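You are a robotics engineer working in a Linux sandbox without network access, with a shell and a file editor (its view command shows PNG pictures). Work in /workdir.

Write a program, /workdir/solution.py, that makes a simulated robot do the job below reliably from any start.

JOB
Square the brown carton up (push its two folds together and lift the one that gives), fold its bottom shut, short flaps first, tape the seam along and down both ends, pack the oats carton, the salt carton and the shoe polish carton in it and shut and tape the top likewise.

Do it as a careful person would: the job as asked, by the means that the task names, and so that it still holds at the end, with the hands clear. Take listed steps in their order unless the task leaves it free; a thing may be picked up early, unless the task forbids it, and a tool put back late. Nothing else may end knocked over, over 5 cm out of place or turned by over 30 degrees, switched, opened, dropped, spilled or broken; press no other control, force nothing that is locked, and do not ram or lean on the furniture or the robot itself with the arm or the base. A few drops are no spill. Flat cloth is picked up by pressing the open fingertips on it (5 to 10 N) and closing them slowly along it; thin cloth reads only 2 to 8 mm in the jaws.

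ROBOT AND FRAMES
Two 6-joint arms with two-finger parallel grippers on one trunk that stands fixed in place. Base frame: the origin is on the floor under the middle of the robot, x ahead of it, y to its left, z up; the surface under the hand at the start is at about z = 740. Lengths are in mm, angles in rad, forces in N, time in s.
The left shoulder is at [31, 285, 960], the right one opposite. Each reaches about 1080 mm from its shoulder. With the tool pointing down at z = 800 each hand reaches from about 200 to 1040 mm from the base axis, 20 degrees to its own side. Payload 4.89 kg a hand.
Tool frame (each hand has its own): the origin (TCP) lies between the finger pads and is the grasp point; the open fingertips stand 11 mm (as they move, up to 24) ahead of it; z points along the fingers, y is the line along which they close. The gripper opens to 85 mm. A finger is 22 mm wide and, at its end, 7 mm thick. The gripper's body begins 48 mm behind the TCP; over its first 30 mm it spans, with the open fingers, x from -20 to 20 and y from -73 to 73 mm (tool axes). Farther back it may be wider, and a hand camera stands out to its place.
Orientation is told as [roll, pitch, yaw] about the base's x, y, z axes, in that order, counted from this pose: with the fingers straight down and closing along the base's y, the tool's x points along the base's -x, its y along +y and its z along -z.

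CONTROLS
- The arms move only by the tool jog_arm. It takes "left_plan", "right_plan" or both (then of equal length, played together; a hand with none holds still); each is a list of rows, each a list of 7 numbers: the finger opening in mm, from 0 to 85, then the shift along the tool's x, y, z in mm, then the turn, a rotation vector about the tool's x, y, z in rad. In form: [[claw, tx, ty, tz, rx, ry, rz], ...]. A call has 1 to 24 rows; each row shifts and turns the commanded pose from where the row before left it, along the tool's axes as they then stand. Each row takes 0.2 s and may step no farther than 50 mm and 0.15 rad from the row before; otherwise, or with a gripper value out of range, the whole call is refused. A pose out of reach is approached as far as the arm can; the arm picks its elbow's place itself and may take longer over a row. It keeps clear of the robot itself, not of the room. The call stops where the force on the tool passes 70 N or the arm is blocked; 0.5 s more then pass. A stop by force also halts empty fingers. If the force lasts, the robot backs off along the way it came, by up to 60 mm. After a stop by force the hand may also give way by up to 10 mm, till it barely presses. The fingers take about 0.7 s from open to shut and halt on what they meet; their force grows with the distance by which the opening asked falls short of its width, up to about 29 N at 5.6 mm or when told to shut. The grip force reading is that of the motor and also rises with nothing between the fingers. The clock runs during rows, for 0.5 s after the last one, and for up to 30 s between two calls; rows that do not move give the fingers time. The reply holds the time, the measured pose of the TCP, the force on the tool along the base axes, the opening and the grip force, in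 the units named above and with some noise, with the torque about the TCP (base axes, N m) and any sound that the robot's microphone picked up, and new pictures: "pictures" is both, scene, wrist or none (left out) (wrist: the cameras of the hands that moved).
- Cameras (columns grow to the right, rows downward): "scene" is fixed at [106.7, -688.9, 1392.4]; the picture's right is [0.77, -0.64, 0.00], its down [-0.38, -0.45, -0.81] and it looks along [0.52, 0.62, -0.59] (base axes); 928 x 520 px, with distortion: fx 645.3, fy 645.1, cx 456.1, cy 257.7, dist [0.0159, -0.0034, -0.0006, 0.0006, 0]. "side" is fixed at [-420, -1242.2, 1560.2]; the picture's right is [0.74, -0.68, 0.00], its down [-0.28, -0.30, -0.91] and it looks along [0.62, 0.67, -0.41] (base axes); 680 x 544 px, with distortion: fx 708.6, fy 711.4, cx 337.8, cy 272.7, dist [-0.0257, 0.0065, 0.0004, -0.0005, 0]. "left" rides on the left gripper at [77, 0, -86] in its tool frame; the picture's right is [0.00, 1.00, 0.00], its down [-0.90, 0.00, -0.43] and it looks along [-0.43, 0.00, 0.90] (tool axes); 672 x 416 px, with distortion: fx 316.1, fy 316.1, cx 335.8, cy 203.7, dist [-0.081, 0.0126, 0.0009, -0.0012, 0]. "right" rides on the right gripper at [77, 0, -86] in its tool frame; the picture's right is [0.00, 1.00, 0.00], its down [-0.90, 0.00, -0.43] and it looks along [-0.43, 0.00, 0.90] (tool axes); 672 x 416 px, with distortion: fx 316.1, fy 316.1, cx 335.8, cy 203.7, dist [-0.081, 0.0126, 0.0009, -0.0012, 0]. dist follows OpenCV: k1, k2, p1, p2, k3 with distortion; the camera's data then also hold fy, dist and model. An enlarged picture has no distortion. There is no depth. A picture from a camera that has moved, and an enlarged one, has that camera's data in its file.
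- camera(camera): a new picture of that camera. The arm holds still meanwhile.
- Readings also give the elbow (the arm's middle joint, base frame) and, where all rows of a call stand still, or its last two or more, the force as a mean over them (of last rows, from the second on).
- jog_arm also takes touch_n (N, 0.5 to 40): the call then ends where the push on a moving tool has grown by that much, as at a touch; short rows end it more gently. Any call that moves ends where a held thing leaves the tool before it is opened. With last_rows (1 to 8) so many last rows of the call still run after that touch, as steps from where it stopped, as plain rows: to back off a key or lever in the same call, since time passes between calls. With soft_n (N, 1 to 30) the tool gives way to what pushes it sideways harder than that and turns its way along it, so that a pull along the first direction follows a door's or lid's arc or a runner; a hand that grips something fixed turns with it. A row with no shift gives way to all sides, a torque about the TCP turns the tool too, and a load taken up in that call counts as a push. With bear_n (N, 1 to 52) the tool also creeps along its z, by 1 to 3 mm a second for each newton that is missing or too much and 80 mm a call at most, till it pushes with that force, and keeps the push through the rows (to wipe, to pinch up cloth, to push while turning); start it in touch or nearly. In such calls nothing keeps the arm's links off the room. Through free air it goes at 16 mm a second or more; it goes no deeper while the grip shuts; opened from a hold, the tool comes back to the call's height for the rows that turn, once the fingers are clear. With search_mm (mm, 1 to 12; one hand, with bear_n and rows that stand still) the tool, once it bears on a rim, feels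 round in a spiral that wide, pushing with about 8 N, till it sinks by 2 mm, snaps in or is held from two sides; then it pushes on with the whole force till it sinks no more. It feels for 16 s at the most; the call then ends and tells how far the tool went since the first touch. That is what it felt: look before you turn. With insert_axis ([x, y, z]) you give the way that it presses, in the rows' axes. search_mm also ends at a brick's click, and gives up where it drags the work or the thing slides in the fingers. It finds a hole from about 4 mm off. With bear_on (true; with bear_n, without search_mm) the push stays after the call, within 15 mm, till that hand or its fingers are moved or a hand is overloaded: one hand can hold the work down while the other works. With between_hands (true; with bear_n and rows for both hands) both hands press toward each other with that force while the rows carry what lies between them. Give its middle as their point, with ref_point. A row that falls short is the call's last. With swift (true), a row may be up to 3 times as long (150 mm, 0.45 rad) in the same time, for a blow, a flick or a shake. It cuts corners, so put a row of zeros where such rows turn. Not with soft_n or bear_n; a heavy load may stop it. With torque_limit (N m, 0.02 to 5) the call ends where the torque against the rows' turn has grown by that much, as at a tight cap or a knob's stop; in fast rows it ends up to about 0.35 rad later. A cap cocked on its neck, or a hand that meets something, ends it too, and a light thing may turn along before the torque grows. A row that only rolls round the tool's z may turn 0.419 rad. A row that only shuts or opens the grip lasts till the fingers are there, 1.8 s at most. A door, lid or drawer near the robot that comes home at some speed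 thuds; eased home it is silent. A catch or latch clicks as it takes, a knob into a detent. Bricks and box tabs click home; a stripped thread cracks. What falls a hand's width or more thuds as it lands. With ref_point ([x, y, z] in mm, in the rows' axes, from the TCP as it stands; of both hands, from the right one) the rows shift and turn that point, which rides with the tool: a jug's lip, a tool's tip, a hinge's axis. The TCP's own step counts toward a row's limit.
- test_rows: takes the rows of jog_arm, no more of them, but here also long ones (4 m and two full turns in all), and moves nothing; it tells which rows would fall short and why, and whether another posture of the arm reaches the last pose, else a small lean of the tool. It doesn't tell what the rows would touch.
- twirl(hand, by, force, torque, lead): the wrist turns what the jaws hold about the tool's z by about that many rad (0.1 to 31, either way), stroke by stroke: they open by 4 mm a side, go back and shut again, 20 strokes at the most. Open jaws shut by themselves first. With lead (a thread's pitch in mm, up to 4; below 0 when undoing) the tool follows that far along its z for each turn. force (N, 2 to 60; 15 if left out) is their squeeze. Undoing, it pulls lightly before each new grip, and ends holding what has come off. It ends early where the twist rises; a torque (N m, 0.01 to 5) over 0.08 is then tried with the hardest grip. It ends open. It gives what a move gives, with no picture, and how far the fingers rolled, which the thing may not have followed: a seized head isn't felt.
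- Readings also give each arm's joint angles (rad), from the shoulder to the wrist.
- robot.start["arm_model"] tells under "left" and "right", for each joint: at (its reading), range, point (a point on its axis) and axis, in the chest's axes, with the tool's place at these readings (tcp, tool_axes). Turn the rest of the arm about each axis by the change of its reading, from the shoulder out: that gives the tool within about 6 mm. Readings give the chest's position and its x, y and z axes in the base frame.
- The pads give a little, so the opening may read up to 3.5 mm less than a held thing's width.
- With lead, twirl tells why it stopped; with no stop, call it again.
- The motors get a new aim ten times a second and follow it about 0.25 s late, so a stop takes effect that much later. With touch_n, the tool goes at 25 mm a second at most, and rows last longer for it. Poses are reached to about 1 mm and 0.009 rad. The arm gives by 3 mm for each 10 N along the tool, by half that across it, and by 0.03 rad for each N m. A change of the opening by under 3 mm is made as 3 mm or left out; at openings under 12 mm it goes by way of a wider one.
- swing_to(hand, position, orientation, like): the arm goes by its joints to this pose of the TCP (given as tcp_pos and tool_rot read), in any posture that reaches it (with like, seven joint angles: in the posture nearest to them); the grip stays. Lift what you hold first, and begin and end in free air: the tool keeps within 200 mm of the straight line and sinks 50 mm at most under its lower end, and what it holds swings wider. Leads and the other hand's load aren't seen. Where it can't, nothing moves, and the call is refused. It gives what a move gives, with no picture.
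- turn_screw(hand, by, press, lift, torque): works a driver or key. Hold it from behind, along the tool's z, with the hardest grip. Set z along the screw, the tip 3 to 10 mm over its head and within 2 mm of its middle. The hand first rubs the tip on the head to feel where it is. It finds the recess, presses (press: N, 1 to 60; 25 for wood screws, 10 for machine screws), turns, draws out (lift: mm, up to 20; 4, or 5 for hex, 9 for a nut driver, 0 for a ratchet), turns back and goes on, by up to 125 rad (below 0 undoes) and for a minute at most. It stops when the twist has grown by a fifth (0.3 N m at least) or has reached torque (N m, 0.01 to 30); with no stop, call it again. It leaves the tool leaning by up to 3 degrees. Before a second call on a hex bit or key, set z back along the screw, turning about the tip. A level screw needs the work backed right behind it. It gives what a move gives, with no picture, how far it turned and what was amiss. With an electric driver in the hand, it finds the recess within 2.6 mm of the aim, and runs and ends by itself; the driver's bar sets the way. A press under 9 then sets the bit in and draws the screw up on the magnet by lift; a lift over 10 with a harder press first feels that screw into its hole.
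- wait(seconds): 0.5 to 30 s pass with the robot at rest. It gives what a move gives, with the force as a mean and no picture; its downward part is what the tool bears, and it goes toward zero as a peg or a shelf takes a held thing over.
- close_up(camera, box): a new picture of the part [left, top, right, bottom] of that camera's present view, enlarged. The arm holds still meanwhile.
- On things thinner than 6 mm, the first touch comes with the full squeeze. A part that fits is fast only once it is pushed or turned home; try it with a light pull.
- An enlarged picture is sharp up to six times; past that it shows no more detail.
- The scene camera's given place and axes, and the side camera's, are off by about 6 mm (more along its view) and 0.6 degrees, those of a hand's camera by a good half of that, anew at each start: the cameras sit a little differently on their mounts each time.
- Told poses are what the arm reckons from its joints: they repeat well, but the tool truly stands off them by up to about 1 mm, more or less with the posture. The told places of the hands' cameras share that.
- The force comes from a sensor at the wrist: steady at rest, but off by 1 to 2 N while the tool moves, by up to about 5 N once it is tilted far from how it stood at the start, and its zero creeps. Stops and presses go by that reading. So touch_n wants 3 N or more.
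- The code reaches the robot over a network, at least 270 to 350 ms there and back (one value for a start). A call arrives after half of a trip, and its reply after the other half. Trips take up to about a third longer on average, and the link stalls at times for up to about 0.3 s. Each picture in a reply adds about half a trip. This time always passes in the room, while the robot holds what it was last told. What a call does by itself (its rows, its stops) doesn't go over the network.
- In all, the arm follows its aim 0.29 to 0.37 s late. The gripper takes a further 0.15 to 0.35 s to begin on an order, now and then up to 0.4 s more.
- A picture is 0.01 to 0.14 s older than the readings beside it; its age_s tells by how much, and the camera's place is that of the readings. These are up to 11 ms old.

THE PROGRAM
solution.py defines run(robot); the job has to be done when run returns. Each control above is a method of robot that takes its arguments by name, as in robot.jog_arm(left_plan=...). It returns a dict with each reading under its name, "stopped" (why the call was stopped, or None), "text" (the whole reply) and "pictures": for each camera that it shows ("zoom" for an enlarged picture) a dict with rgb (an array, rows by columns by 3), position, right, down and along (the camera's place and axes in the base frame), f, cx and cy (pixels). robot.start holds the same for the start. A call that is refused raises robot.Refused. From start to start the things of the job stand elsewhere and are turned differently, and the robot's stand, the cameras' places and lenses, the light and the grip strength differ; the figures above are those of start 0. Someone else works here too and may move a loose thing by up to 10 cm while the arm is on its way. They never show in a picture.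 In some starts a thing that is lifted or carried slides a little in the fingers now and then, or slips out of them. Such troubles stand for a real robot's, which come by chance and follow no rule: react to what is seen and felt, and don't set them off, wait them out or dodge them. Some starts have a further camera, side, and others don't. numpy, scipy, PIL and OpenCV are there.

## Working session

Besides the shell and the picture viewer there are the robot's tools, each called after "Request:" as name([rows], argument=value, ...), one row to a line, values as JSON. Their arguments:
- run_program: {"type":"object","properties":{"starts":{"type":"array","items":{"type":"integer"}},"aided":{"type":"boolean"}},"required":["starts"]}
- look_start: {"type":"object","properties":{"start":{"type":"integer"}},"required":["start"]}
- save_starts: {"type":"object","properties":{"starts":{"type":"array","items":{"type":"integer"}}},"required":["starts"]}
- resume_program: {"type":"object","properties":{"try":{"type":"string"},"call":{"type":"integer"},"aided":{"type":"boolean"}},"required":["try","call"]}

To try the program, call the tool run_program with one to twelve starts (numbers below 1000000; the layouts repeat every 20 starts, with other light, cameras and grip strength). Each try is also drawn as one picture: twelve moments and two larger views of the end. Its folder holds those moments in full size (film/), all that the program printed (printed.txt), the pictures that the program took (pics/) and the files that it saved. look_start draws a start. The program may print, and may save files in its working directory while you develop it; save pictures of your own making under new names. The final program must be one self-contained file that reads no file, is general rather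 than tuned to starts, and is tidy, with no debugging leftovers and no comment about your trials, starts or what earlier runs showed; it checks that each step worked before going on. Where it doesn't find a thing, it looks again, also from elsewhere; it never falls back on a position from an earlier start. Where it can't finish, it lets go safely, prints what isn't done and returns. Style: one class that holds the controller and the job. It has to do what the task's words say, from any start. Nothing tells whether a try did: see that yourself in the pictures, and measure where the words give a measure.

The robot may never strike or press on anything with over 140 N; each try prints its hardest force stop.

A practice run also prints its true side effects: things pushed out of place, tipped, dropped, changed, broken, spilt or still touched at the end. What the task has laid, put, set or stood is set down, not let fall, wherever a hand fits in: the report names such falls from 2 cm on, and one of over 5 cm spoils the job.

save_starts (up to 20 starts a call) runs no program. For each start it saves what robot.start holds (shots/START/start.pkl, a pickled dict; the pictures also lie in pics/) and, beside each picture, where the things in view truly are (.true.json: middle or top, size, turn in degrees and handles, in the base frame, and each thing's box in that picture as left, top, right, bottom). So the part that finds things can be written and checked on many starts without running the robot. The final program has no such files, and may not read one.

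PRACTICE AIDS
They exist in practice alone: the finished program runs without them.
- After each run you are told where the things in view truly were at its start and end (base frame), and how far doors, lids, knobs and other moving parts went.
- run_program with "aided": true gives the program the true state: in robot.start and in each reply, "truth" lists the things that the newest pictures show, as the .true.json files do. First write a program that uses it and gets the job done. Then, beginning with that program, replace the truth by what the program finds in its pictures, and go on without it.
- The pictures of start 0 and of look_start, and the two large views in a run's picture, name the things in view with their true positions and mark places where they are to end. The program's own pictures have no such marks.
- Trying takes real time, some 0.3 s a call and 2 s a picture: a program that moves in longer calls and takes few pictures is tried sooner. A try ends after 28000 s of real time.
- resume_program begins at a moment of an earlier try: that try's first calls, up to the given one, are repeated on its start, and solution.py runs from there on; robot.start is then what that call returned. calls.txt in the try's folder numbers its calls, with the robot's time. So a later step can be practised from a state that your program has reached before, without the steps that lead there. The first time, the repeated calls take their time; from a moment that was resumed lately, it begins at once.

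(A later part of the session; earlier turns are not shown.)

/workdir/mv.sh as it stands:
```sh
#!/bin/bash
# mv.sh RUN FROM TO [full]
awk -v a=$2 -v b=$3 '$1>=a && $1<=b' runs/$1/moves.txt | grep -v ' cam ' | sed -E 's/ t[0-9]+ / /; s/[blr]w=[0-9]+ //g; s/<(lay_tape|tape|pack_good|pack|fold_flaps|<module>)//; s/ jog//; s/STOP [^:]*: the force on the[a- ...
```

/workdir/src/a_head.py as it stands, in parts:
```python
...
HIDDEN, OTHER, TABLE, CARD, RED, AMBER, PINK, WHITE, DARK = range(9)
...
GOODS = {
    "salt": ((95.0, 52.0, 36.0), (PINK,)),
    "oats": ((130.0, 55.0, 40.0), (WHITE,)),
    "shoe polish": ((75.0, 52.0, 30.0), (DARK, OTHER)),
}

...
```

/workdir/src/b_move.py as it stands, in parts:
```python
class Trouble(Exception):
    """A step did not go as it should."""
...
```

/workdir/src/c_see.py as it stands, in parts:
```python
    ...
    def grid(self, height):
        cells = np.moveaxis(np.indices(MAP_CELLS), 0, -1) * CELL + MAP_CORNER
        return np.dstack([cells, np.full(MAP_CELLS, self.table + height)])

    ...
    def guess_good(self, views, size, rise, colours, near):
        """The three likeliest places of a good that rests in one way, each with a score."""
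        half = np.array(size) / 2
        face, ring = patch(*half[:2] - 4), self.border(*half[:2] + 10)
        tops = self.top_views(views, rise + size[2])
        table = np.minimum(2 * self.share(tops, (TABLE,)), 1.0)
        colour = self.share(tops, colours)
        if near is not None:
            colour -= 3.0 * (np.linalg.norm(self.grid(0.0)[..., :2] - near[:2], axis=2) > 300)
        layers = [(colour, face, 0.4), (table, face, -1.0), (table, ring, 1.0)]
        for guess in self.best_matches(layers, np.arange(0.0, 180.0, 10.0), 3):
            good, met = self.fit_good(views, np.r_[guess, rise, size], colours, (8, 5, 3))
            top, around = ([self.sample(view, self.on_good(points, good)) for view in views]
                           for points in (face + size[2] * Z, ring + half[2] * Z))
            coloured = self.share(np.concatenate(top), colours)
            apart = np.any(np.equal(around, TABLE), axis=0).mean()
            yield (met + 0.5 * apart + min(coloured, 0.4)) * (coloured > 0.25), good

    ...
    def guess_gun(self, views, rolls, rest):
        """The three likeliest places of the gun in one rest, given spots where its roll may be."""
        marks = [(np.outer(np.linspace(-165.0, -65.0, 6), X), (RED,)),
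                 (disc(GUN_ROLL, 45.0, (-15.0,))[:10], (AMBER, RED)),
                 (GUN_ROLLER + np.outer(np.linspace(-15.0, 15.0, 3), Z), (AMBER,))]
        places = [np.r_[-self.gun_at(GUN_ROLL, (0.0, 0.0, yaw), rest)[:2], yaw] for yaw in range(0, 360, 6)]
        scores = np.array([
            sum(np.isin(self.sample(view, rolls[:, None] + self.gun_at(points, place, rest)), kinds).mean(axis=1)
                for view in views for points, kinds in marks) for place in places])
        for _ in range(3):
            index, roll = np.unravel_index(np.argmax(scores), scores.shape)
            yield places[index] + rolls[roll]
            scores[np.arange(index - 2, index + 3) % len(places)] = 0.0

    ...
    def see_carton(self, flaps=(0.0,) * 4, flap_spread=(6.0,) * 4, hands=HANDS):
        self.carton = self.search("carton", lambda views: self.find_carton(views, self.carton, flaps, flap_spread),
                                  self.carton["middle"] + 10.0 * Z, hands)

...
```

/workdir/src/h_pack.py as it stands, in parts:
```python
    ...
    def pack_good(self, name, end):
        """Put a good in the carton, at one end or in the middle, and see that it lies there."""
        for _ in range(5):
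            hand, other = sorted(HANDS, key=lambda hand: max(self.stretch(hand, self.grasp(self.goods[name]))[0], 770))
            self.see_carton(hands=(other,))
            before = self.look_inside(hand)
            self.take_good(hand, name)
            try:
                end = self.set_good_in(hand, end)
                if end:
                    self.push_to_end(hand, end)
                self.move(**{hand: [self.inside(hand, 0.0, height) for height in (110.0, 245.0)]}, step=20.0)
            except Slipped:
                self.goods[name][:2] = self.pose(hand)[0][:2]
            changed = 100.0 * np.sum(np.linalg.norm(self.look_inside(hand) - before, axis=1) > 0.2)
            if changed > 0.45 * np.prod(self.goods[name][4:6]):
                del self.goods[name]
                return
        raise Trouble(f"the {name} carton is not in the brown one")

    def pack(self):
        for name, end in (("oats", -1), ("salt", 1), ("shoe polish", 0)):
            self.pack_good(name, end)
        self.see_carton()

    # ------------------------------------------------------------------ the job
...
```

```bash
cd /workdir; cat src/f_gun.py; cat dev.py; ./mv.sh 065_start135 194 252 | cut -c1-170
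```

```text
    # ------------------------------------------------------------------ the tape gun

    def gun_pose(self, point, axes, at):
        """The right hand's pose that gives the held gun these axes, with one point of it at a place."""
        origin, held = self.gun_in_hand
        tool = axes @ held.T
        return at - tool @ (origin + held @ point), tool

    def gun_over(self, place, pitch, clear):
        """The held gun over a place (x, y, yaw), nose down by a pitch and so clear of the table."""
        axes = turn(Z, place[2]) @ turn(Y, pitch)
        return self.gun_pose(np.zeros(3), axes, np.r_[place[:2], self.table + clear - (GUN_HULL @ axes[2]).min()])

    def gun_is_firm(self):
        """Measure how the gun sits in the hand, and tell whether it has kept its place in the fingers."""
        view, (position, tool) = self.view("right"), self.pose("right")

        def holding(slide, sink, droop, aside=0.0, skew=0.0):
            axes = GUN_HELD @ turn(Y, droop) @ turn(Z, skew)
            return GUN_HELD @ [slide, aside, sink] - axes @ GUN_GRIP, axes

        def model(values):
            origin, axes = holding(*values)
            return position + (origin + gun_faces() @ axes.T) @ tool.T

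        for slide in (0.0, 30.0, -25.0, 60.0, 85.0):
            values, met = self.fit([view], model, [slide, 0.0, 0.0, 0.0, 0.0], [8.0, 5.0, 8.0, 1.0, 2.0],
                                   *GUN_KINDS, (30, 18, 10, 5, 3))
            if met > 0.6:
                break
        self.gun_in_hand = holding(*values[:3]) if met > 0.6 else holding(75.0, 0.0, 0.0)
        return met > 0.6 and np.all(abs(values[:3]) < [20.0, 9.0, 8.0])

    def see_gun(self):
        """Find the gun, and tell how it rests."""
        def find(views):
            place = self.find_gun(views)
            if place is not None and np.all(self.gun_likeness(views, place, UPRIGHT)[0] > [0.6, 0.35]):
                return place, UPRIGHT
            return self.find_fallen_gun(views) if len(views) > 1 else None

        for _ in range(2):
            target = np.r_[self.gun[:2], self.table + GUN_LYING]
            self.gun, rest = self.search("tape gun", find, target, ("right",), out=200.0, over=340.0)
            if np.linalg.norm(self.gun[:2] - target[:2]) < 70.0:
                break
        return rest

    def grip_gun(self):
        """Come down on the gun where it was seen and shut the fingers on its handle."""
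        if not self.move(right=self.gun_over(self.gun, 0.0, 0.0), step=4.0, touch=6.0):
            if 17.0 < self.grip("right", 0.0) < 42.0:
                self.held["right"] = "tape gun"
        return self.held["right"] is not None

    def take_gun(self):
        """Grip the gun by its handle, from behind, so that it does not droop."""
        for _ in range(4):
            if self.see_gun() != UPRIGHT:
                continue
            self.gun_home, self.gun_in_hand = self.gun, (-GUN_HELD @ GUN_GRIP, GUN_HELD)
            self.travel(right=(*self.gun_over(self.gun, 0.0, 70.0), 60.0))
            if self.grip_gun() and self.gun_is_firm():
                return
            self.let_go("right", 60.0)
        raise Trouble("the tape gun could not be taken")

    def turning_place(self):
        """The freest spot of the table by the carton's far end."""
        middle, u, v = self.carton_axes()
        spots = self.grid(0.0).reshape(-1, 3)
        away = np.linalg.norm((spots - middle - 220.0 * u + 220.0 * v)[:, :2], axis=1)
        return spots[np.argmax(np.minimum(self.room_at(spots), 175.0) - 0.4 * away), :2]

    def gun_way(self):
        """Way points from the gun's place to the carton's far end, with the gun's nose kept low."""
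        start = np.r_[self.turning_place(), wrap(self.gun_home[2], GUN_YAW)]
        end = np.r_[start[:2], wrap(self.carton["yaw"] - 90.0, GUN_YAW)]
        stations = ([(self.gun_home, 0.0), (self.gun_home, 8.0), (start, 8.0)]
                    + [(spot, 20.0) for spot in np.linspace(start, end, 15)]
                    + [(end, pitch) for pitch in (35.0, 50.0, 70.0, 90.0)])
        return [self.gun_over(spot, pitch, 18.0) for spot, pitch in stations]

    def put_gun_back(self):
        self.move(right=self.gun_way()[::-1], step=30.0)
        self.move(right=self.gun_over(self.gun_home, 0.0, -6.0), step=1.5, touch=4.0)
        self.let_go("right", 60.0)

    def draw_gun(self, rest):
        """Draw a fallen gun by its handle: an upright one to its place, any other to the free spot to right it."""
        axes, height, yaw = GUN_RESTS[rest]
        grip = GUN_DRAWN * axes[:, 0] + (height - GUN_LYING) * Z
        back = 180.0 * (yaw > 180.0)
        tool = leaning(heading(back))
        self.gun_in_hand = -tool.T @ [grip[0], 0.0, max(grip[2], 0.0)], tool.T
        hover = *self.gun_over(self.gun, 0.0, 60.0), 72.0
        if self.is_cramped(hover):
            roll = placed(axes @ GUN_ROLL, self.gun[0], self.gun[1], self.table + height, self.gun[2])
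            self.draw_aside("right", np.r_[roll[:2], 2.0 * roll[2] - self.table])
            return
        self.travel(right=hover)
        if not self.grip_gun():
            return
        towards = -turn(Z, yaw) @ axes[:, 2] * [1, 1, 0]
        start = np.r_[self.turning_place(), wrap(self.gun[2], GUN_YAW + back)]
        end = np.r_[start[:2], wrap(yaw, GUN_YAW + back)]
        goal = self.gun_home if rest == UPRIGHT else end - 0.8 * height * towards
        way, self.gun = [self.gun, *np.linspace(start, end, 15), goal], goal
        self.move(right=[self.gun_over(spot, 12.0, 2.0) for spot in way] + [self.gun_over(self.gun, 0.0, 2.0)],
                  step=25.0, loaded=True)
        if rest == FLIPPED:
            self.vault_gun()
        elif rest != UPRIGHT:
            self.tip_gun(towards)

    def vault_gun(self):
        """Turn the gun over its nose; the table then swings it through between the fingers."""
        def vaulting(pitch, clear):
            place = self.gun - min(0.8 * pitch, GUN_NOSE * (1.0 + cos(pitch))) * heading(self.gun[2])
            return self.gun_over(place, pitch, clear)[0], self.gun_over(place, min(pitch, 110, 250 - pitch), clear)[1]

        self.let_go("right", 45.0, 0.0)
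        tool = leaning(X, -35.0)
        self.gun_in_hand = -GUN_TAIL * tool[0], tool.T
        if self.grip_gun():
            self.move(right=[vaulting(pitch, 8.0) for pitch in range(10, 111, 20)]
                      + [vaulting(pitch, 1.0) for pitch in range(110, 181, 10)], step=25.0, loaded=True)

    def tip_gun(self, towards):
        """Tip the gun from its edge so far that it settles on its side."""
        position, tool = self.aim["right"]
        edge = np.r_[position[:2], self.table + 2.0] + GUN_LYING * towards
        tips = [turn(np.cross(Z, towards), angle) for angle in (20, 40, 55)]
        self.move(right=[(edge + tip @ (position - edge), tip @ tool) for tip in tips], step=20.0, loaded=True)

    def recover_gun(self):
        """Find the gun that fell from the hand, and bring it back to its place."""
        for _ in range(14):
            position, tool = self.pose("right")
            self.gun = position + tool @ self.gun_in_hand[0]
            self.let_go("right", 60.0)
            rest = self.see_gun()
            off = self.gun - self.gun_home
            if rest == UPRIGHT and np.hypot(*off[:2]) < 30.0 and abs(wrap(off[2])) < 12.0:
                return
            with suppress(Slipped):
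                self.draw_gun(rest)
        raise Trouble("the tape gun fell and could not be laid back")


import pickle
TRUTH=False
np.set_printoptions(precision=1,suppress=True,linewidth=220)
def tsum(r):
    t=r.get('truth') or []
    if isinstance(t,dict): t=t['things']
    T={x['name']:x for x in t}; o=''
    P=lambda n:np.array(T['brown carton'+n]['centre'],float)
    for a,b in((' left wall',' right wall'),('',' back wall')):
        if 'brown carton'+a in T and 'brown carton'+b in T: o+='c%s '%((P(a)+P(b))/2); break
    if 'brown carton' in T: o+='y%s t%s '%(T['brown carton']['yaw'],T['brown carton']['tilt'])
    for n in sorted(T):
        if n.startswith('brown carton ') and 'now' in T[n] and abs(T[n]['now'])>1.5: o+=''.join(x[0] for x in n.split()[2:4])+'=%.0f '%T[n]['now']
    return o,T
LOG=[]
def _ti(s,*a):
    import inspect
    Exception.__init__(s,*a); print('[%d %s: %s]'%(LOG[0].n,'<'.join([x.function for x in inspect.stack()[1:5] if x.function not in('move','run')][:2]),str(a[0])[:90]),end=' ')
Trouble.__init__=Slipped.__init__=_ti
class Spy:
    """robot wrapper: counts calls, logs moves to a file"""
    def __init__(s,r): s.r=r; s.Refused=r.Refused; LOG.append(s); s.start=r.start; s.n=0; s.f=open('moves.txt','w'); s.truth={}; s.was={}
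    def __getattr__(s,k):
        def f(**a):
            o=getattr(s.r,k)(**a); s.n+=1; s.last=o
            import inspect; st=[x.function for x in inspect.stack()[1:6] if x.function not in('move','flanking','run','<listcomp>','<dictcomp>','work','steady_force')]
            t='%d %s %s'%(s.n,k[:3],'<'.join(st[:2]))
            if k=='jog_arm':
                for h in HANDS:
                    if h+'_plan' in a: t+=' | %s%s F%s g%.0f/%.0f'%(h[0],np.array(o[h+'_tcp_pos']).round().astype(int),np.array(o[h+'_ft_force']),o[h+'_finger_gap'],o[h+'_grip_force'])
                if 'out of reach' in o['text']: t+=' REACH '+o['text'].split('as the arm can:')[1].split('\n')[0]; print('[%d reach %s]'%(s.n,st[0]),end=' ')
                if o['stopped']: t+=' STOP '+o['stopped'][11:58]
                if TRUTH: t+=' '+tsum(o)[0]
                t+=''.join(' %s=%s'%(x,o[x]) for x in o if 'sound' in x or 'hear' in x)
            elif k=='wait': t+=' mean l%s r%s %s'%(np.array(o['left_ft_force']),np.array(o['right_ft_force']),o.get('heard',''))
            else: x,T=tsum(o); s.truth.update(T); t+=' '+x
            for n,x in tsum(o)[1].items():
                if n in('oats carton','salt carton','shoe polish carton','red tape gun'):
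                    q=np.r_[x['centre'],x['yaw'],x.get('tilt',0)]
                    if n not in s.was or abs(q-s.was[n]).max()>2.5: t+=' @%s%s'%(n[:4],q.round().astype(int)); s.was[n]=q
            s.f.write(t+'\n'); s.f.flush(); return o
        return f
class Dev(CartonPacker):
    def view(s,h):
        r=s.robot.camera(camera=h); s.shots.append((h,r['pictures'][h],{k:v for k,v in s.reading.items() if k not in('pictures','truth')},r.get('truth'),s.robot.n))
        return s.read_picture(h,r['pictures'][h])
    def fit(s,*a):
        r=CartonPacker.fit(s,*a); s.met=r[1]; return r
    def see_carton(s,*a,**k):
        CartonPacker.see_carton(s,*a,**k); c=s.carton
        print(s.robot.n,'see',c['stance'],c['middle'],'y%.1f sh%.0f'%(c['yaw'],c['shear']),c['flaps'],'met %.2f'%s.met,'|',tsum({'truth':list(s.robot.truth.values())})[0],file=s.robot.f)
    def find_flat(s,v,calibrate=False):
        r=CartonPacker.find_flat(s,v,calibrate)
        if not calibrate: print('%d see flat'%s.robot.n,r,s.flat,'met %.2f'%s.met,file=s.robot.f)
        return r
    def tape_lies(s):
        r=CartonPacker.tape_lies(s); print('' if r else '[%d no tape] '%s.robot.n,end=''); return r
    def gun_is_firm(s):
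        r=CartonPacker.gun_is_firm(s); print('' if r else '[%d not firm met %.2f] '%(s.robot.n,s.met),end=''); return r
    def draw_gun(s,r): print('[%d draw_gun %d]'%(s.robot.n,r),end=' '); CartonPacker.draw_gun(s,r)
    def draw_aside(s,*a): print('[%d aside]'%s.robot.n,end=' '); return CartonPacker.draw_aside(s,*a)
def ends(p):
    m,u,v=p.carton_axes()
    p.look(left=looking(m-330*u+260*Z,m-100*u),right=looking(m+300*u-80*v+300*Z,m+100*u))
KEEP=lambda p:{k:v for k,v in p.__dict__.items() if k not in('robot','reading','shots')}
def run(robot):
    p=Dev(Spy(robot)); p.shots=[]
    if RESUME:
        C=[pickle.load(open('/workdir/runs/%s.pkl'%f,'rb')) for f in RESUME]
        p.__dict__.update(min(C,key=lambda c:sum(np.linalg.norm(c['aim'][h][0]-p.pose(h)[0]) for h in HANDS))); p.robot.n=p.n; p.goods={k:g if len(g)==7 else np.insert(g,3,0.) for k,g in p.goods.items()}
    try:
        for i,name in enumerate(STEPS):
            name(p) if callable(name) else getattr(p,name)()
            p.n=p.robot.n; print(p.n,end='; '); pickle.dump(KEEP(p),open('state%d.pkl'%p.n,'wb'))
    except (Trouble,Slipped) as e:
        import traceback; print('FAILED',[x.name for x in traceback.extract_tb(e.__traceback__)][1:]); open('last.txt','w').write(p.robot.last['text'])
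    finally: pickle.dump(p.shots,open('shots.pkl','wb'))
195 travel<look | l[641 20 1030] F[-0.1 0.8 0.4] g85/0 c[630.5 -259.5 792.5] y-45.0 
197 travel<take_good | l[679 0 893] F[-0.6 1.4 0.4] g74/0 y-45.0 
198 take_good<drops | l[679 -1 829] F[-0.2 0.5 1.7] g74/0 TOUCH [630.5 -259.5 792.5] y-45.0 
199 grip<let_go | l[679 -1 829] F[0.1 0.7 1.5] g74/0 c[630.5 -259.5 792.5] y-45.0 
200 let_go<take_good | l[679 -1 889] F[-0.2 0.9 -0.3] g74/0 y-45.0 
201 travel<look | l[660 34 1029] F[0. 0.6 0.8] g85/0 c[630.5 -259.5 792.5] y-45.0 
203 travel<draw_aside | l[666 14 942] F[-0.2 1.7 0.1] g0/26 c[630.5 -259.5 792.5] y-45.0 
204 draw_aside<draw_aside | l[667 16 882] F[-0.8 1. 0.1] g0/26 y-45.0 
205 draw_aside<draw_aside | l[667 15 840] F[-0.6 1.3 1. ] g0/26 TOUCH -45.0 
206 stroke<draw_aside | l[742 6 819] F[-1.1 1.1 0.2] g0/27 y-45.0 @oats[708 14 774 -114 45]
207 draw_aside<draw_aside | l[742 6 849] F[-0.9 0.9 -0.4] g0/26 y-45.0 
208 travel<look | l[727 36 1064] F[-0.3 0.5 0.5] g85/0 c[630.5 -259.5 792.5] y-45.0 
210 travel<take_good | l[709 30 892] F[-0.5 1.5 0.2] g74/0 y-45.0 
211 take_good<drops | l[709 31 798] F[-0.3 0.7 0.3] g74/0 y-45.0 
212 take_good<drops | l[710 31 791] F[0.2 0.2 0.8] g74/0 TOUCH -45.0 
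214 grip<let_go | l[710 31 791] F[0. 0.6 0.3] g74/0 y-45.0 
215 let_go<take_good | l[710 31 851] F[-0.2 0.6 -0.4] g74/0 y-45.0 
216 travel<look | l[686 38 1064] F[-0.1 0.9 0. ] g85/0 c[630.5 -259.5 792.5] y-45.0 
218 travel<take_good | l[718 28 893] F[-0.5 0.8 0.6] g74/0 y-45.0 
219 take_good<drops | l[718 28 799] F[-0.6 1.5 0.3] g74/0 y-45.0 
220 take_good<drops | l[718 30 791] F[-0.1 0.3 1.7] g74/0 TOUCH -45.0 
221 grip<let_go | l[718 30 791] F[0. 0.7 1.3] g74/0 y-45.0 
222 let_go<take_good | l[717 30 851] F[-0.6 0.3 -0.6] g74/0 y-45.0 
223 travel<look | l[692 37 1028] F[-0.2 0.5 0.1] g85/0 c[630.5 -259.5 792.5] y-45.0 
225 travel<draw_aside | l[712 16 908] F[-0.3 1.1 -0.1] g0/29 y-45.0 
226 draw_aside<draw_aside | l[714 17 848] F[-0.9 1.2 0.6] g0/28 y-45.0 
227 draw_aside<draw_aside | l[712 17 829] F[0.2 0.7 0. ] g0/29 TOUCH -45.0 
228 stroke<draw_aside | l[776 -23 791] F[-1. 1.3 -0.4] g0/29 c[630.5 -259.5 793. ] y-45.0 
229 draw_aside<draw_aside | l[776 -23 821] F[-0.8 0.9 -0.5] g0/29 c[630.5 -259.5 793. ] y-45.0 
230 travel<look | l[768 9 1030] F[-0.5 0.7 0.3] g85/0 c[630.5 -259.5 792.5] y-45.0 
232 travel<look | l[787 17 1029] F[-0.3 0.6 0.8] g85/0 c[630.5 -259.5 792.5] y-45.0 
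234 travel<take_good | l[716 28 1069] F[0.5 0.8 0. ] g74/0 c[630.5 -259.5 792.5] y-45.0 
235 travel<take_good | l[714 28 894] F[-0.5 0.5 0.7] g74/0 y-45.0 
236 take_good<drops | l[714 28 800] F[-0.3 0.9 0.3] g74/0 y-45.0 
237 take_good<drops | l[714 29 791] F[0.2 0.5 2.1] g74/0 TOUCH -45.0 
238 grip<let_go | l[714 29 791] F[0.3 0.6 1.8] g74/0 y-45.0 
239 let_go<take_good | l[713 29 850] F[-0.2 0.6 -0.3] g74/0 y-45.0 
240 travel<look | l[689 34 1030] F[-1. 0.2 0.4] g85/0 c[630.5 -259.5 792.5] y-45.0 
242 travel<draw_aside | l[712 17 906] F[-0.9 1.4 -0.4] g0/22 y-45.0 
243 draw_aside<draw_aside | l[711 16 846] F[-1.2 1.4 0.3] g0/22 y-45.0 
244 draw_aside<draw_aside | l[712 17 830] F[-0.8 0.6 -0.2] g0/22 TOUCH -45.0 
245 stroke<draw_aside | l[774 -25 792] F[-1. 1. -0.9] g0/22 c[630.5 -259.5 793. ] y-45.0 
246 draw_aside<draw_aside | l[774 -25 821] F[-1. 0.7 -1. ] g0/22 c[630.5 -259.5 793. ] y-45.0 
247 travel<look | l[767 7 1030] F[-0.4 1.2 0.4] g85/0 c[630.5 -259.5 792.5] y-45.0 
249 travel<look | l[786 18 1029] F[0.4 0.5 0.2] g85/0 c[630.5 -259.5 792.5] y-45.0 
251 travel<take_good | l[795 -40 1032] F[-0.8 0.6 0.3] g74/0 REACH row 7 (row 7: joint 3 at its end (1 is at the shoulder); short by 34.0 mm and 0.0 rad) c[630.5 -259.5 7
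```

View /workdir/runs/065_start135/film.png

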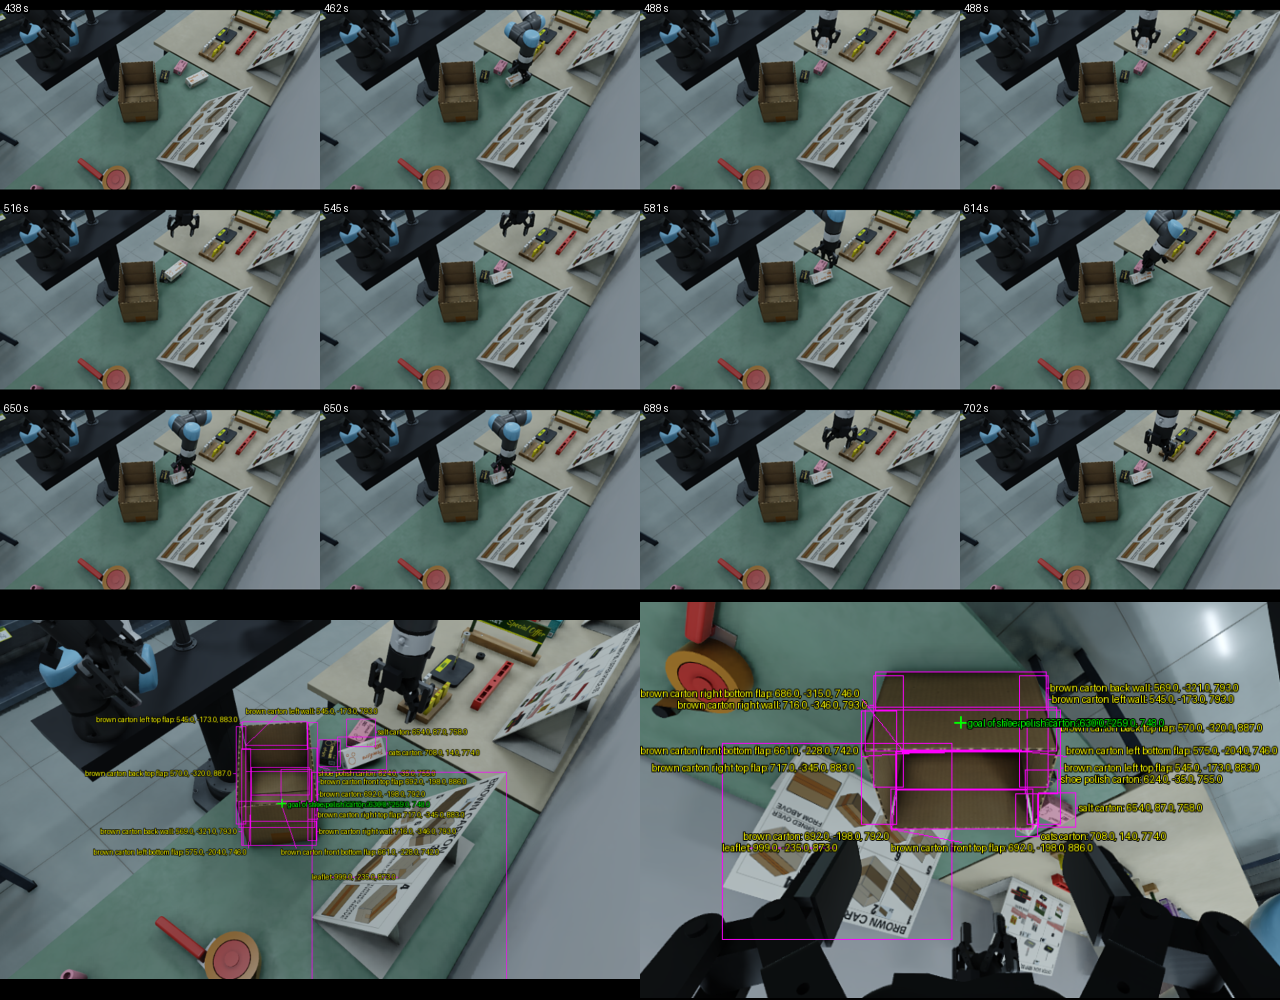

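```bash
cd /workdir; cat src/d_square.py src/e_flaps.py src/g_tape.py
```

```text
    # ------------------------------------------------------------------ squaring

    def squaring_place(self):
        """The nearest place for the flat carton with room for the fingers at both folds and for the wrist to turn."""
        fingers = np.concatenate([patch(19, 48, (side * (HALF_FLAT + 23), 0)) for side in (1, -1)])
        outline = self.border(HALF_FLAT, 137)
        walls = self.border(HALF_FLAT + 30, 55)

        def cost(change):
            place = self.flat + change
            overhang = self.near_edge + 15 - placed(walls, place[0], place[1], 0.0, place[2])[:, 0].min()
            rubbing = max(self.crowding(self.room, outline, self.flat + part * change, 6.0) for part in (0.3, 0.6, 1))
            twist = self.twist("right", flank(np.r_[place[:2], self.table], place[2], 55.0, 200.0, 1))
            return (self.crowding(self.room, fingers, place, 9.0) + rubbing + 3.0 * max(overhang, 0.0)
                    + self.crowding(self.headroom, outline, place, 15.0) + 8.0 * max(wrap(twist, 90.0) - 166.0, 0.0)
                    + 0.1 * np.hypot(*change[:2]) + 0.3 * abs(change[2]) + 8.0 * change.any())

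        shifts = np.arange(-120.0, 121.0, 10.0)
        spins = np.array([0.0, 0.5, 1.0]) * (-90.0 - self.flat[2])
        return self.flat + min((np.array([x, y, spin]) for x in shifts for y in shifts for spin in spins), key=cost)

    def slide_flat(self, goal):
        """Press on the flat carton with both hands and slide it to a place."""
        def pressing(place, height):
            u = heading(place[2])
            return {hand: tip_at(np.r_[place[:2], self.table + height] + side * 150.0 * u, leaning(side * u), 60.0)
                    for hand, side in zip(HANDS, (-1, 1))}

        self.travel(**pressing(self.flat, 25.0))
        sunk = {hand: self.feel_down(hand, 25.0) for hand in HANDS}
        path = [pressing(place, 25.0) for place in np.linspace(self.flat, goal, 6)]
        self.move(**{hand: [shifted(poses[hand], -(sunk[hand] + 1.5) * Z) for poses in path] for hand in HANDS},
                  step=12.0, loaded=True)
        self.flat = self.search("flat carton", self.find_flat, np.r_[goal[:2], self.table])
        if np.linalg.norm(self.flat - goal) > 25.0:
            raise Trouble("the flat carton did not slide along")

    def reach_folds(self):
        """Bring a hand's fingers against each fold of the flat carton, just over the table."""
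        u = heading(self.flat[2])
        middle = np.r_[self.flat[:2], self.table]
        sides = dict(zip(HANDS, (-u, u)))
        self.travel(**{hand: tip_at(middle + (HALF_FLAT + 9) * out + 70.0 * Z, leaning(out), 60.0, x=-11)
                       for hand, out in sides.items()})
        seen = self.find_flat([self.view(hand) for hand in HANDS])
        if seen is not None and np.linalg.norm(seen - self.flat) > 12.0:
            raise Trouble("the flat carton has been moved")
        if self.move(**{hand: shifted(self.aim[hand], -60.0 * Z) for hand in HANDS}, step=5.0, touch=6.0):
            raise Trouble("something lies under the fingers")
        sunk = [self.feel_down(hand, 18.0) for hand in HANDS]
        if np.ptp(sunk) > 4.0:
            raise Trouble("something lies under the fingers")
        self.table += 10.0 - np.mean(sunk)
        self.move(**{hand: shifted(self.aim[hand], 2.0 * Z) for hand in HANDS})
        if not self.move(**{hand: shifted(self.aim[hand], -16.0 * out) for hand, out in sides.items()},
                         step=1.5, touch=5.0):
            raise Trouble("the folds were not felt")

    def lift_fold(self):
        """Push the two folds together, lift the right one and bend the tube past square."""
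        u = heading(self.flat[2])
        folds = {hand: self.aim[hand][0] + self.aim[hand][1] @ [-11.0, 0.0, tip_reach(60.0)] for hand in HANDS}
        hinge = folds["right"] - SHORT_WALL * u + 1.5 * Z

        def stop(angle):
            lean = np.interp(angle, [55, 95], [0, 35])
            slide = np.interp(angle, [20, 70], [0, 110]) + min(8.0, 48.0 / angle)
            return tip_at(folds["left"] + slide * u + 22.0 * sin(lean) * Z, leaning(-u, lean), 60.0, x=-11)

        def lifter(angle):
            fold = hinge + SHORT_WALL * (cos(angle) * u + sin(angle) * Z)
            push = np.clip(48.0 / angle, 2.0, 8.0) * unit(fold - hinge + LONG_WALL * u)
            slide = np.interp(angle, [20, 70], [0, 110])
            lean = np.interp(angle, [0, 50, 95, 135], [0, 12, 44, 56])
            return tip_at(fold - push + slide * u, leaning(u, -lean), 60.0, x=-11,
                          back=np.interp(angle, [50, 95], [9, 14]))

        self.move(left=shifted(self.aim["left"], 8.0 * u), right=shifted(self.aim["right"], -8.0 * u),
                  step=2.0, loaded=True)
        angles = [3, 4, 5, 6, 8, 10, 13, 16, *range(20, 101, 4)]
        self.move(left=[stop(angle) for angle in angles], right=[lifter(angle) for angle in angles], loaded=True)
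        away = shifted(stop(100), -20.0 * u + 15.0 * Z)
        self.move(left=[away, shifted(away, -150.0 * u + 220.0 * Z)], loaded=True)
        self.move(right=[lifter(angle) for angle in range(104, 129, 4)], loaded=True)
        self.robot.wait(seconds=3.0)
        self.move(right=[lifter(angle) for angle in range(124, 55, -4)], loaded=True)
        self.move(right=shifted(self.aim["right"], 15.0 * u + 60.0 * Z))
        middle = hinge + (110.0 - LONG_WALL / 2 + 20.0) * u
        self.carton = {"stance": "lying", "middle": np.r_[middle[:2], self.table + HALF_WIDTH],
                       "yaw": self.flat[2], "shear": 76.0}

    def square(self):
        for _ in range(4):
            with suppress(Trouble):
                goal = self.squaring_place()
                if np.any(goal != self.flat):
                    self.slide_flat(goal)
                self.reach_folds()
                self.lift_fold()
                self.see_carton()
                if self.carton["shear"] > 60.0:
                    return
            self.survey()
        raise Trouble("the carton did not open")

    # ------------------------------------------------------------------ turning the carton

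    def work_place(self):
        """Where the carton is shut: in easy reach, wholly on the table and clear of other things."""
        turning = np.concatenate([patch(124, 140), patch(175, 55)])
        standing = patch(165, 90)
        wrist = patch(15, 20, (290, -15))

        def cost(place):
            return (self.crowding(self.room, turning, (*place, -90.0), 10.0)
                    + self.crowding(self.room, standing, (*place, SEAM_YAW), 15.0)
                    + self.crowding(self.headroom, wrist, (*place, SEAM_YAW), 8.0)
                    + 0.5 * max(self.near_edge + 160.0 - place[0], 0.0)
                    + 5.0 * max(self.near_edge + 125.0 - place[0], 0.0)
                    + 2.0 * max(np.linalg.norm(place - self.shoulder["left"][:2]) - 850.0, 0.0)
                    + 0.3 * abs(place[0] - 600.0) + 0.1 * abs(place[1] + 180.0))

        return np.array(min(((x, y) for x in np.arange(480.0, 741.0, 10.0) for y in np.arange(-360.0, 1.0, 10.0)),
                            key=cost))

    def attempt(self, step, *arguments):
        """Do a step on the squared carton; where it fails, lift the hands, look again and try anew."""
        for _ in range(2):
            with suppress(Trouble):
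                return step(*arguments)
            self.stand_down()
            self.see_carton(self.carton["flaps"], (15.0,) * 4)
        return step(*arguments)

    def flanking(self, stations, **options):
        """Move both hands along the end walls; stations are (middle, yaw, roll, distance out)."""
        self.move(*([flank(*station, side) for station in stations] for side in (-1, 1)), **options)

    def handle(self, moves):
        """Take the carton between both hands for each move, a new yaw and a stance or None, and tick it off."""
        self.watch_goods()
        place = self.work_place()
        heights = {"lying": HALF_WIDTH, "bottom up": HALF_HEIGHT + FLAP, "upright": SHUT}
        above = self.carton["middle"] + 70.0 * Z
        self.travel(*(flank(above, self.carton["yaw"], 0.0, 160.0, side) for side in (-1, 1)))
        while moves:
            (yaw, stance), middle, was = moves[0], self.carton["middle"], self.carton["yaw"]
            roll, tumble = (55.0, 90.0) if stance else (0.0, 0.0)
            stance = stance or self.carton["stance"]
            self.flanking([(middle + 30.0 * Z, was, roll, 155.0), (middle, was, roll, 145.0)])
            free = self.force("right") - self.force("left")
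            self.flanking([(middle, was, roll, 119.0)], step=3.0, loaded=True)
            if (self.force("right") - self.force("left") - free) @ heading(was) < 10.0:
                raise Trouble("the carton is not between the hands")
            before, after = heights[self.carton["stance"]], heights[stance]
            lifted = np.r_[place, middle[2] + 10.0]
            path = [(middle + 10.0 * Z + part * (lifted - middle - 10.0 * Z), was + part * (yaw - was), roll, 119.0)
                    for part in np.linspace(0, 1, 9)]
            path += [(np.r_[place, self.table + 10.0 + before * cos(angle) + after * sin(angle)],
                      yaw, roll - angle, 119.0) for angle in np.arange(6.0, tumble + 1, 6.0)]
            self.flanking(path, step=20.0, loaded=True)
            middle = np.r_[place, self.table + after]
            self.flanking([(middle, yaw, roll - tumble, 119.0), (middle, yaw, roll - tumble, 135.0)],
                          step=3.0, loaded=True)
            self.flanking([(middle, yaw, roll - tumble, 145.0), (middle + 30.0 * Z, yaw, roll - tumble, 155.0)])
            flaps = np.zeros(4) if tumble else self.carton["flaps"]
            self.carton = {"stance": stance, "middle": middle, "yaw": yaw, "shear": 90.0, "flaps": flaps}
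            moves.pop(0)
        self.see_carton()

    def stand_bottom_up(self):
        self.attempt(self.handle, [(-90.0, "bottom up"), (SEAM_YAW, None)])

    def stand_upright(self):
        self.attempt(self.handle, [(-90.0, None), (-90.0, "lying"), (-90.0, "upright"), (SEAM_YAW, None)])

    # ------------------------------------------------------------------ flaps

    def carton_axes(self):
        u = heading(self.carton["yaw"])
        return self.carton["middle"], u, np.cross(Z, u)

    def on_flap(self, out, hinge, angle, radius, aside=0.0):
        """A point on the outer face of the upper flap on one side, and the face's normal."""
        normal = sin(angle) * Z + cos(angle) * out
        along = cos(angle) * Z - sin(angle) * out
        return (self.carton["middle"] + hinge[0] * out + hinge[1] * Z + radius * along + 2.0 * normal + aside, normal)

    def pushing_flap(self, out, hinge, angle, radius, lean, aside=0.0):
        """Shut fingers with the edge of their tips that leads against a flap's face."""
        point, normal = self.on_flap(out, hinge, angle, radius, aside)
        axes = leaning(out, lean)
        return tip_at(point + 11.0 * abs(axes[:, 0] @ normal) * normal, axes, 0.0)

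    def crease_short_flaps(self):
        """Bend both short flaps over at once, so that their pushes cancel."""
        _, u, _ = self.carton_axes()
        sides = dict(zip(HANDS, (-u, u)))

        def bending(angle, out):
            point, _ = self.on_flap(out, SHORT_HINGE, angle, 62.0 if angle <= 90 else 40.0)
            return tip_at(point, leaning(out), 0.0, x=-11 if angle <= 90 else 11)

        self.travel(**{hand: shifted(bending(0, out), 28.0 * out) for hand, out in sides.items()})
        angles = [*range(0, 91, 6), 96, 101]
        self.move(**{hand: [bending(angle, out) for angle in angles] for hand, out in sides.items()},
                  step=8.0, loaded=True)
        self.move(**{hand: [bending(angle, out) for angle in (90, 75, 60, 45, 35)] for hand, out in sides.items()},
                  step=12.0)
        self.see_carton((55.0, 55.0, 0.0, 0.0), (15.0, 15.0, 6.0, 6.0))
        if min(self.carton["flaps"][:2]) < 30.0:
            raise Trouble("a short flap stands open")

    def fold_long_flap(self, hand, out, start, aside):
        """Press a long flap down by its edge, which does not slide the light carton, and hold it."""
        def edge(angle):
            return tip_at(self.on_flap(out, LONG_HINGE, angle, FLAP, aside)[0], leaning(out, 25.0), 0.0)

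        self.travel(**{hand: shifted(edge(start), 14.0 * Z)}, clear=self.carton["middle"][2] - self.table + 200.0)
        path = [edge(angle) for angle in np.arange(start, 66.0, 5.0)]
        path += [self.pushing_flap(out, LONG_HINGE, angle, 75.0, 25.0, aside) for angle in (70, 80, 90)]
        if self.move(**{hand: path}, step=6.0, touch=18.0, loaded=True):
            raise Trouble("a long flap is jammed")

    def release_long_flap(self, hand, out, aside):
        path = [self.pushing_flap(out, LONG_HINGE, angle, 75.0, 25.0, aside) for angle in (70, 50, 35)]
        self.move(**{hand: path + [shifted(path[-1], 70.0 * Z + 40.0 * out + 3.0 * aside)]}, step=25.0)

    def fold_far_flap(self):
        """Hold both short flaps shut and fold a long one over them; it then keeps them down."""
        _, u, v = self.carton_axes()
        far, near = self.carton["flaps"][2:]

        def pusher(angle, radius):
            return self.pushing_flap(-u, SHORT_HINGE, angle, radius, 40.0)

        def holder(angle, radius):
            point, _ = self.on_flap(u, SHORT_HINGE, angle, radius, -45.0 * v)
            return tip_at(point - 42.5 * u, leaning(-v), 85.0)

        self.travel(left=shifted(pusher(45, 45.0), 25.0 * Z), right=shifted(holder(45, 62.0), 25.0 * Z))
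        self.move(left=pusher(52, 45.0), right=holder(52, 62.0), step=10.0)
        jammed = self.move(left=[pusher(angle, 42.0) for angle in (70, 80, 93)], step=8.0, touch=18.0, loaded=True)
        if jammed or self.move(right=[holder(68, 66.0), holder(80, 75.0), holder(92, 79.5)],
                               step=8.0, touch=18.0, loaded=True):
            raise Trouble("a short flap is jammed")
        self.move(left=shifted(self.aim["left"], -40.0 * u + 80.0 * Z))
        self.fold_long_flap("left", v, far, -50.0 * u)
        self.move(right=shifted(self.aim["right"], 130.0 * Z - 60.0 * v))
        self.release_long_flap("left", v, -50.0 * u)
        self.see_carton((80.0, 80.0, 46.0, near), (8.0, 8.0, 12.0, 6.0))
        if self.carton["flaps"][2] < 30.0:
            raise Trouble("a long flap stands open")

    def fold_near_flap(self):
        _, u, v = self.carton_axes()
        self.fold_long_flap("right", -v, self.carton["flaps"][3], 0.0 * u)
        self.release_long_flap("right", -v, 0.0 * u)
        self.see_carton((80.0, 80.0, 46.0, 46.0), (8.0, 8.0, 12.0, 12.0))
        if self.carton["flaps"][3] < 30.0:
            raise Trouble("a long flap stands open")

    def fold_flaps(self):
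        for step in (self.crease_short_flaps, self.fold_far_flap, self.fold_near_flap):
            self.attempt(step)

    # ------------------------------------------------------------------ taping

    def roller_at(self, along, height, tilt):
        """The roller over the seam line, by the carton's top; the tilt leans the handle to the near end."""
        middle, u, v = self.carton_axes()
        nose = sin(tilt) * u - cos(tilt) * Z
        axes = np.column_stack([nose, np.cross(-v, nose), -v])
        return self.gun_pose(GUN_ROLLER, axes, middle + along * u + (SHUT + height) * Z)

    def press(self, hand, pose, direction, free, wanted, give, depth=0.0):
        """Press on the carton with the wanted force; gives the depth for pose(depth) that does it."""
        for _ in range(10):
            self.move(**{hand: pose(depth)}, step=3.0, loaded=True)
            lack = wanted + (self.steady_force(hand) - free) @ direction
            if abs(lack) < 0.15 * wanted:
                return depth
            depth += give * lack
        raise Trouble("the carton is not where it was seen")

    def on_flaps(self, height):
        """The left hand's open fingers over both long flaps."""
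        middle, u, _ = self.carton_axes()
        return tip_at(middle - 75.0 * u + (SHUT + height) * Z, leaning(-u, 25.0), 85.0, x=11)

    def hold_flaps(self):
        self.see_carton(self.carton["flaps"], (8.0,) * 4, ("left",))
        self.travel(left=self.on_flaps(70.0))
        free = self.steady_force("left")
        self.move(left=self.on_flaps(0.0), step=5.0, loaded=True)
        self.press("left", lambda depth: self.on_flaps(-depth), -Z, free, 18.0, 0.6, 10.0)

    def leave_flaps(self):
        above = shifted(self.aim["left"], 80.0 * Z)
        self.move(left=[above, shifted(above, 150.0 * Y + 40.0 * Z)], step=20.0)

    def lay_tape(self):
        """Tape up the far end, along the seam and down the near end, while the left hand holds the carton."""
        middle, u, v = self.carton_axes()
        wall = HALF_LENGTH + 12.5

        def on_top(height):
            return tip_at(middle - 20.0 * u + 70.0 * v + (SHUT + height) * Z,
                          leaning(turn(Z, 30.0) @ v, 25.0), 0.0, x=11)

        def roll(*stations):
            self.move(right=[self.roller_at(*station) for station in stations], step=5.0, loaded=True)
            if self.reading["right_finger_gap"] > 26.0:
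                raise Trouble("the roller has caught on the carton")

        self.move(right=self.roller_at(wall + 12.0, -52.0, -35.0), step=20.0)
        free = self.steady_force("right")
        far = wall - self.press("right", lambda depth: self.roller_at(wall - depth, -52.0, -35.0), -u, free, 6.5, 1.1)
        roll((far, -12, -35), (far + 10, -10, -35), (far + 10, 6, -30), (far + 2, 19, -20), (104, 19, -20))
        free = self.steady_force("right")
        top = 12.5 - self.press("right", lambda depth: self.roller_at(104.0, 12.5 - depth, -20.0), -Z, free, 9.0, 0.55)
        roll((40, top, -20))
        self.carton["flaps"] = (90.0,) * 4
        self.move(left=[self.on_flaps(30.0), shifted(on_top(40.0), -50.0 * u + 20.0 * v), on_top(12.0)], step=25.0)
        self.press("left", lambda depth: on_top(-depth), -Z, self.steady_force("left"), 18.0, 0.3, 4.0)
        roll((-102, top, -20))
        roll((-106, top + 9, -20), (-130, top + 9, 10), (-142, top - 2, 45), (-144, -12, 65))
        free = self.steady_force("right")
        near = self.press("right", lambda depth: self.roller_at(depth - wall, -12.0, 65.0), u, free, 6.5, 0.8) - wall
        roll((near, -52, 65))
        self.heard = ""
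        for tilt in (45, 38, 33, 28, 23):
            if "snap" not in self.heard:
                roll((near - 2, -52, tilt))

    def lift_gun_off(self):
        """Back the roller away from the carton, and bring it along the seam to the far end."""
        middle, u, _ = self.carton_axes()
        (position, tool), (origin, held) = self.aim["right"], self.gun_in_hand
        roller = position + tool @ (origin + held @ GUN_ROLLER) - middle - SHUT * Z
        out = 50.0 * np.sign(roller @ u) * (roller[2] < 0.0)
        self.move(right=shifted(self.aim["right"], out * u + 7.0 * Z), step=8.0)
        self.move(right=shifted(self.aim["right"], (38.0 - roller[2]) * Z), step=20.0)
        self.gun_is_firm()
        self.move(right=[self.roller_at(along, 45.0, -20.0) for along in (max(roller @ u, -100.0), 190.0)], step=30.0)

    def tape_lies(self):
        """Whether tape shows on both sides of the seam's whole length, and down both ends."""
        middle, u, v = self.carton_axes()
        views = self.look(left=looking(middle - 330.0 * u + 260.0 * Z, middle - 100.0 * u),
                          right=looking(middle + 300.0 * u - 80.0 * v + 300.0 * Z, middle + 100.0 * u))
        seen = self.find_carton(views, self.carton, self.carton["flaps"], (3.0,) * 4)
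        if seen is None:
            return False
        self.carton = seen
        middle, u, v = self.carton_axes()

        def taped(view, spots):
            def warmth(aside):
                return self.sample(view, spots + aside * v, "red") - self.sample(view, spots + aside * v, "blue")

            return (warmth(10.0) - warmth(50.0) > 0.15) & (warmth(-10.0) - warmth(-50.0) > 0.15)

        seam = middle + SHUT * Z + np.outer(np.linspace(-110.0, 110.0, 23), u)
        end = middle + np.outer(SHUT - np.linspace(15.0, 45.0, 5), Z)
        return (np.any([taped(view, seam) for view in views], axis=0).all()
                and all(taped(view, end + side * HALF_LENGTH * u).all() for view, side in zip(views, (-1, 1))))

    def tape(self):
        for _ in range(8):
            self.hold_flaps()
            self.take_gun()
            try:
                self.move(right=self.gun_way() + [self.roller_at(HALF_LENGTH + 45.0, -52.0, -35.0)], step=30.0)
                if self.gun_is_firm():
                    with suppress(Trouble):
                        self.lay_tape()
                    self.lift_gun_off()
                self.put_gun_back()
                self.leave_flaps()
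            except Slipped:
                self.leave_flaps()
                self.recover_gun()
            if self.tape_lies():
                return
        raise Trouble("the tape does not lie along the seam and down both ends")
```

```bash
cd /workdir; python - <<'E'
import re
def sub(f,a,b):
    s=open(f).read(); assert s.count(a)==1,(f,a,s.count(a)); open(f,'w').write(s.replace(a,b))
sub('src/a_head.py','''    "salt": ((95.0, 52.0, 36.0), (PINK,)),
    "oats": ((130.0, 55.0, 40.0), (WHITE,)),
''','''    "oats": ((130.0, 55.0, 40.0), (WHITE,)),
    "salt": ((95.0, 52.0, 36.0), (PINK,)),
''')
sub('src/c_see.py','''            colour -= 3.0 * (np.linalg.norm(self.grid(0.0)[..., :2] - near[:2], axis=2) > 300)
''','''            colour -= 3.0 * ((np.linalg.norm(self.grid(0.0)[..., :2] - near[:2], axis=2) > 300) | (self.headroom == 0))
''')
sub('src/h_pack.py','''        for name, end in (("oats", -1), ("salt", 1), ("shoe polish", 0)):
            self.pack_good(name, end)
        self.see_carton()
''','''        """Pack from the carton's ends to its middle; a good that cannot be taken waits until the others are in."""
        for name in 3 * list(GOODS):
            if name in self.goods and not any(self.held.values()):
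                with suppress(Trouble):
                    self.pack_good(name, (0, 1, -1)[len(self.goods) - 1])
        if self.goods:
            raise Trouble("these are not in the carton: " + ", ".join(self.goods))
        self.see_carton()
''')
sub('src/h_pack.py','''        for _ in range(10):
            good = self.see_good''','''        for _ in range(7):
            good = self.see_good''')
sub('src/h_pack.py','''        for _ in range(5):
            hand, other''','''        for _ in range(3):
            hand, other''')
E
cat tmp/t_gdrop.py; cat tmp/t_full.py; cat tmp/sv.py
```

```text
TRUTH=True
DONE=set()
def tg(p,n):
    t=p.robot.truth.get(n+' carton'); m,u,v=p.carton_axes()
    if not t: return '?'
    c=np.array(t['centre'],float); return '%s u%d v%d z%d t%d'%(n[:4],(c-m)@u,(c-m)@v,c[2]-740,t['tilt'])
_sgi=Dev.set_good_in
def set_good_in(s,hand,end):
    name=s.held[hand]
    if name in WHICH and name not in DONE:
        DONE.add(name)
        rng=np.random.default_rng(int(abs(s.reading[hand+'_tcp_pos'][0])*10)+SEED); off=rng.uniform(*RANGE)
        path=s.split({hand:s.flight(hand,s.inside(hand,38.*end,245.),s.table+255)},10.)[hand]
        k=next((i for i,q in enumerate(path) if q[0][2]>s.table+240 and (np.linalg.norm(s.from_carton(q[0])) if np.linalg.norm(s.from_carton(q[0]))>0 else -min(np.array([HALF_LENGTH,HALF_WIDTH])-abs((q[0]-s.carton['middle'])@turn(Z,s.carton['yaw']))[:2]))<off),len(path)-1)
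        s.move(**{hand:path[:k+1][::-4][::-1]},step=48.); s.held[hand]=None; s.grip(hand,85); s.robot.wait(seconds=1); s.view(hand)
        print('\n',s.robot.n,'drop off %d'%off,tg(s,name),end=' ')
        raise Slipped('test')
    return _sgi(s,hand,end)
Dev.set_good_in=set_good_in
def rep(p): print('\n',' | '.join(tg(p,n) for n in GOODS))
STEPS=['pack',rep,'fold_flaps']
RESUME=None; TRUTH=True
STEPS=['survey','square','stand_bottom_up','fold_flaps','tape','stand_upright','pack','fold_flaps','tape']
from sh import *
from multiprocessing import Pool
def job(run):
    p,V=shots(run,run+'/state9.pkl'); vs=[V[n] for n in sorted(V)[:6]]; T={}
    for v in vs: T.update(v['truth'])
    o=[]
    for name in GOODS:
        g=p.guess_good; S=[]
        def gg(*a):
            r=list(g(*a)); S.extend(sorted(x[0] for x in r)[::-1]); return r
        p.guess_good=gg; r=p.find_good(vs,name); del p.guess_good; t=T[name+' carton']
        o.append((np.nan,np.nan,S[0],S[1]) if r is None else (np.linalg.norm(r[:2]-t['centre'][:2]),abs(wrap(r[2]-t['yaw'],0,180)),S[0],S[1]))
    return o
R=[r.split('/')[-2] for r in sorted(glob.glob('/workdir/runs/*/state9.pkl')) if r.split('/')[-2][:3] in('046','047','049','055')]
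with Pool(2) as P: O=np.array(P.map(job,R))
print(len(R),'max',O.max(0).round(2).tolist(),'\nmin score',O[...,2].min(0).round(2).tolist())
```

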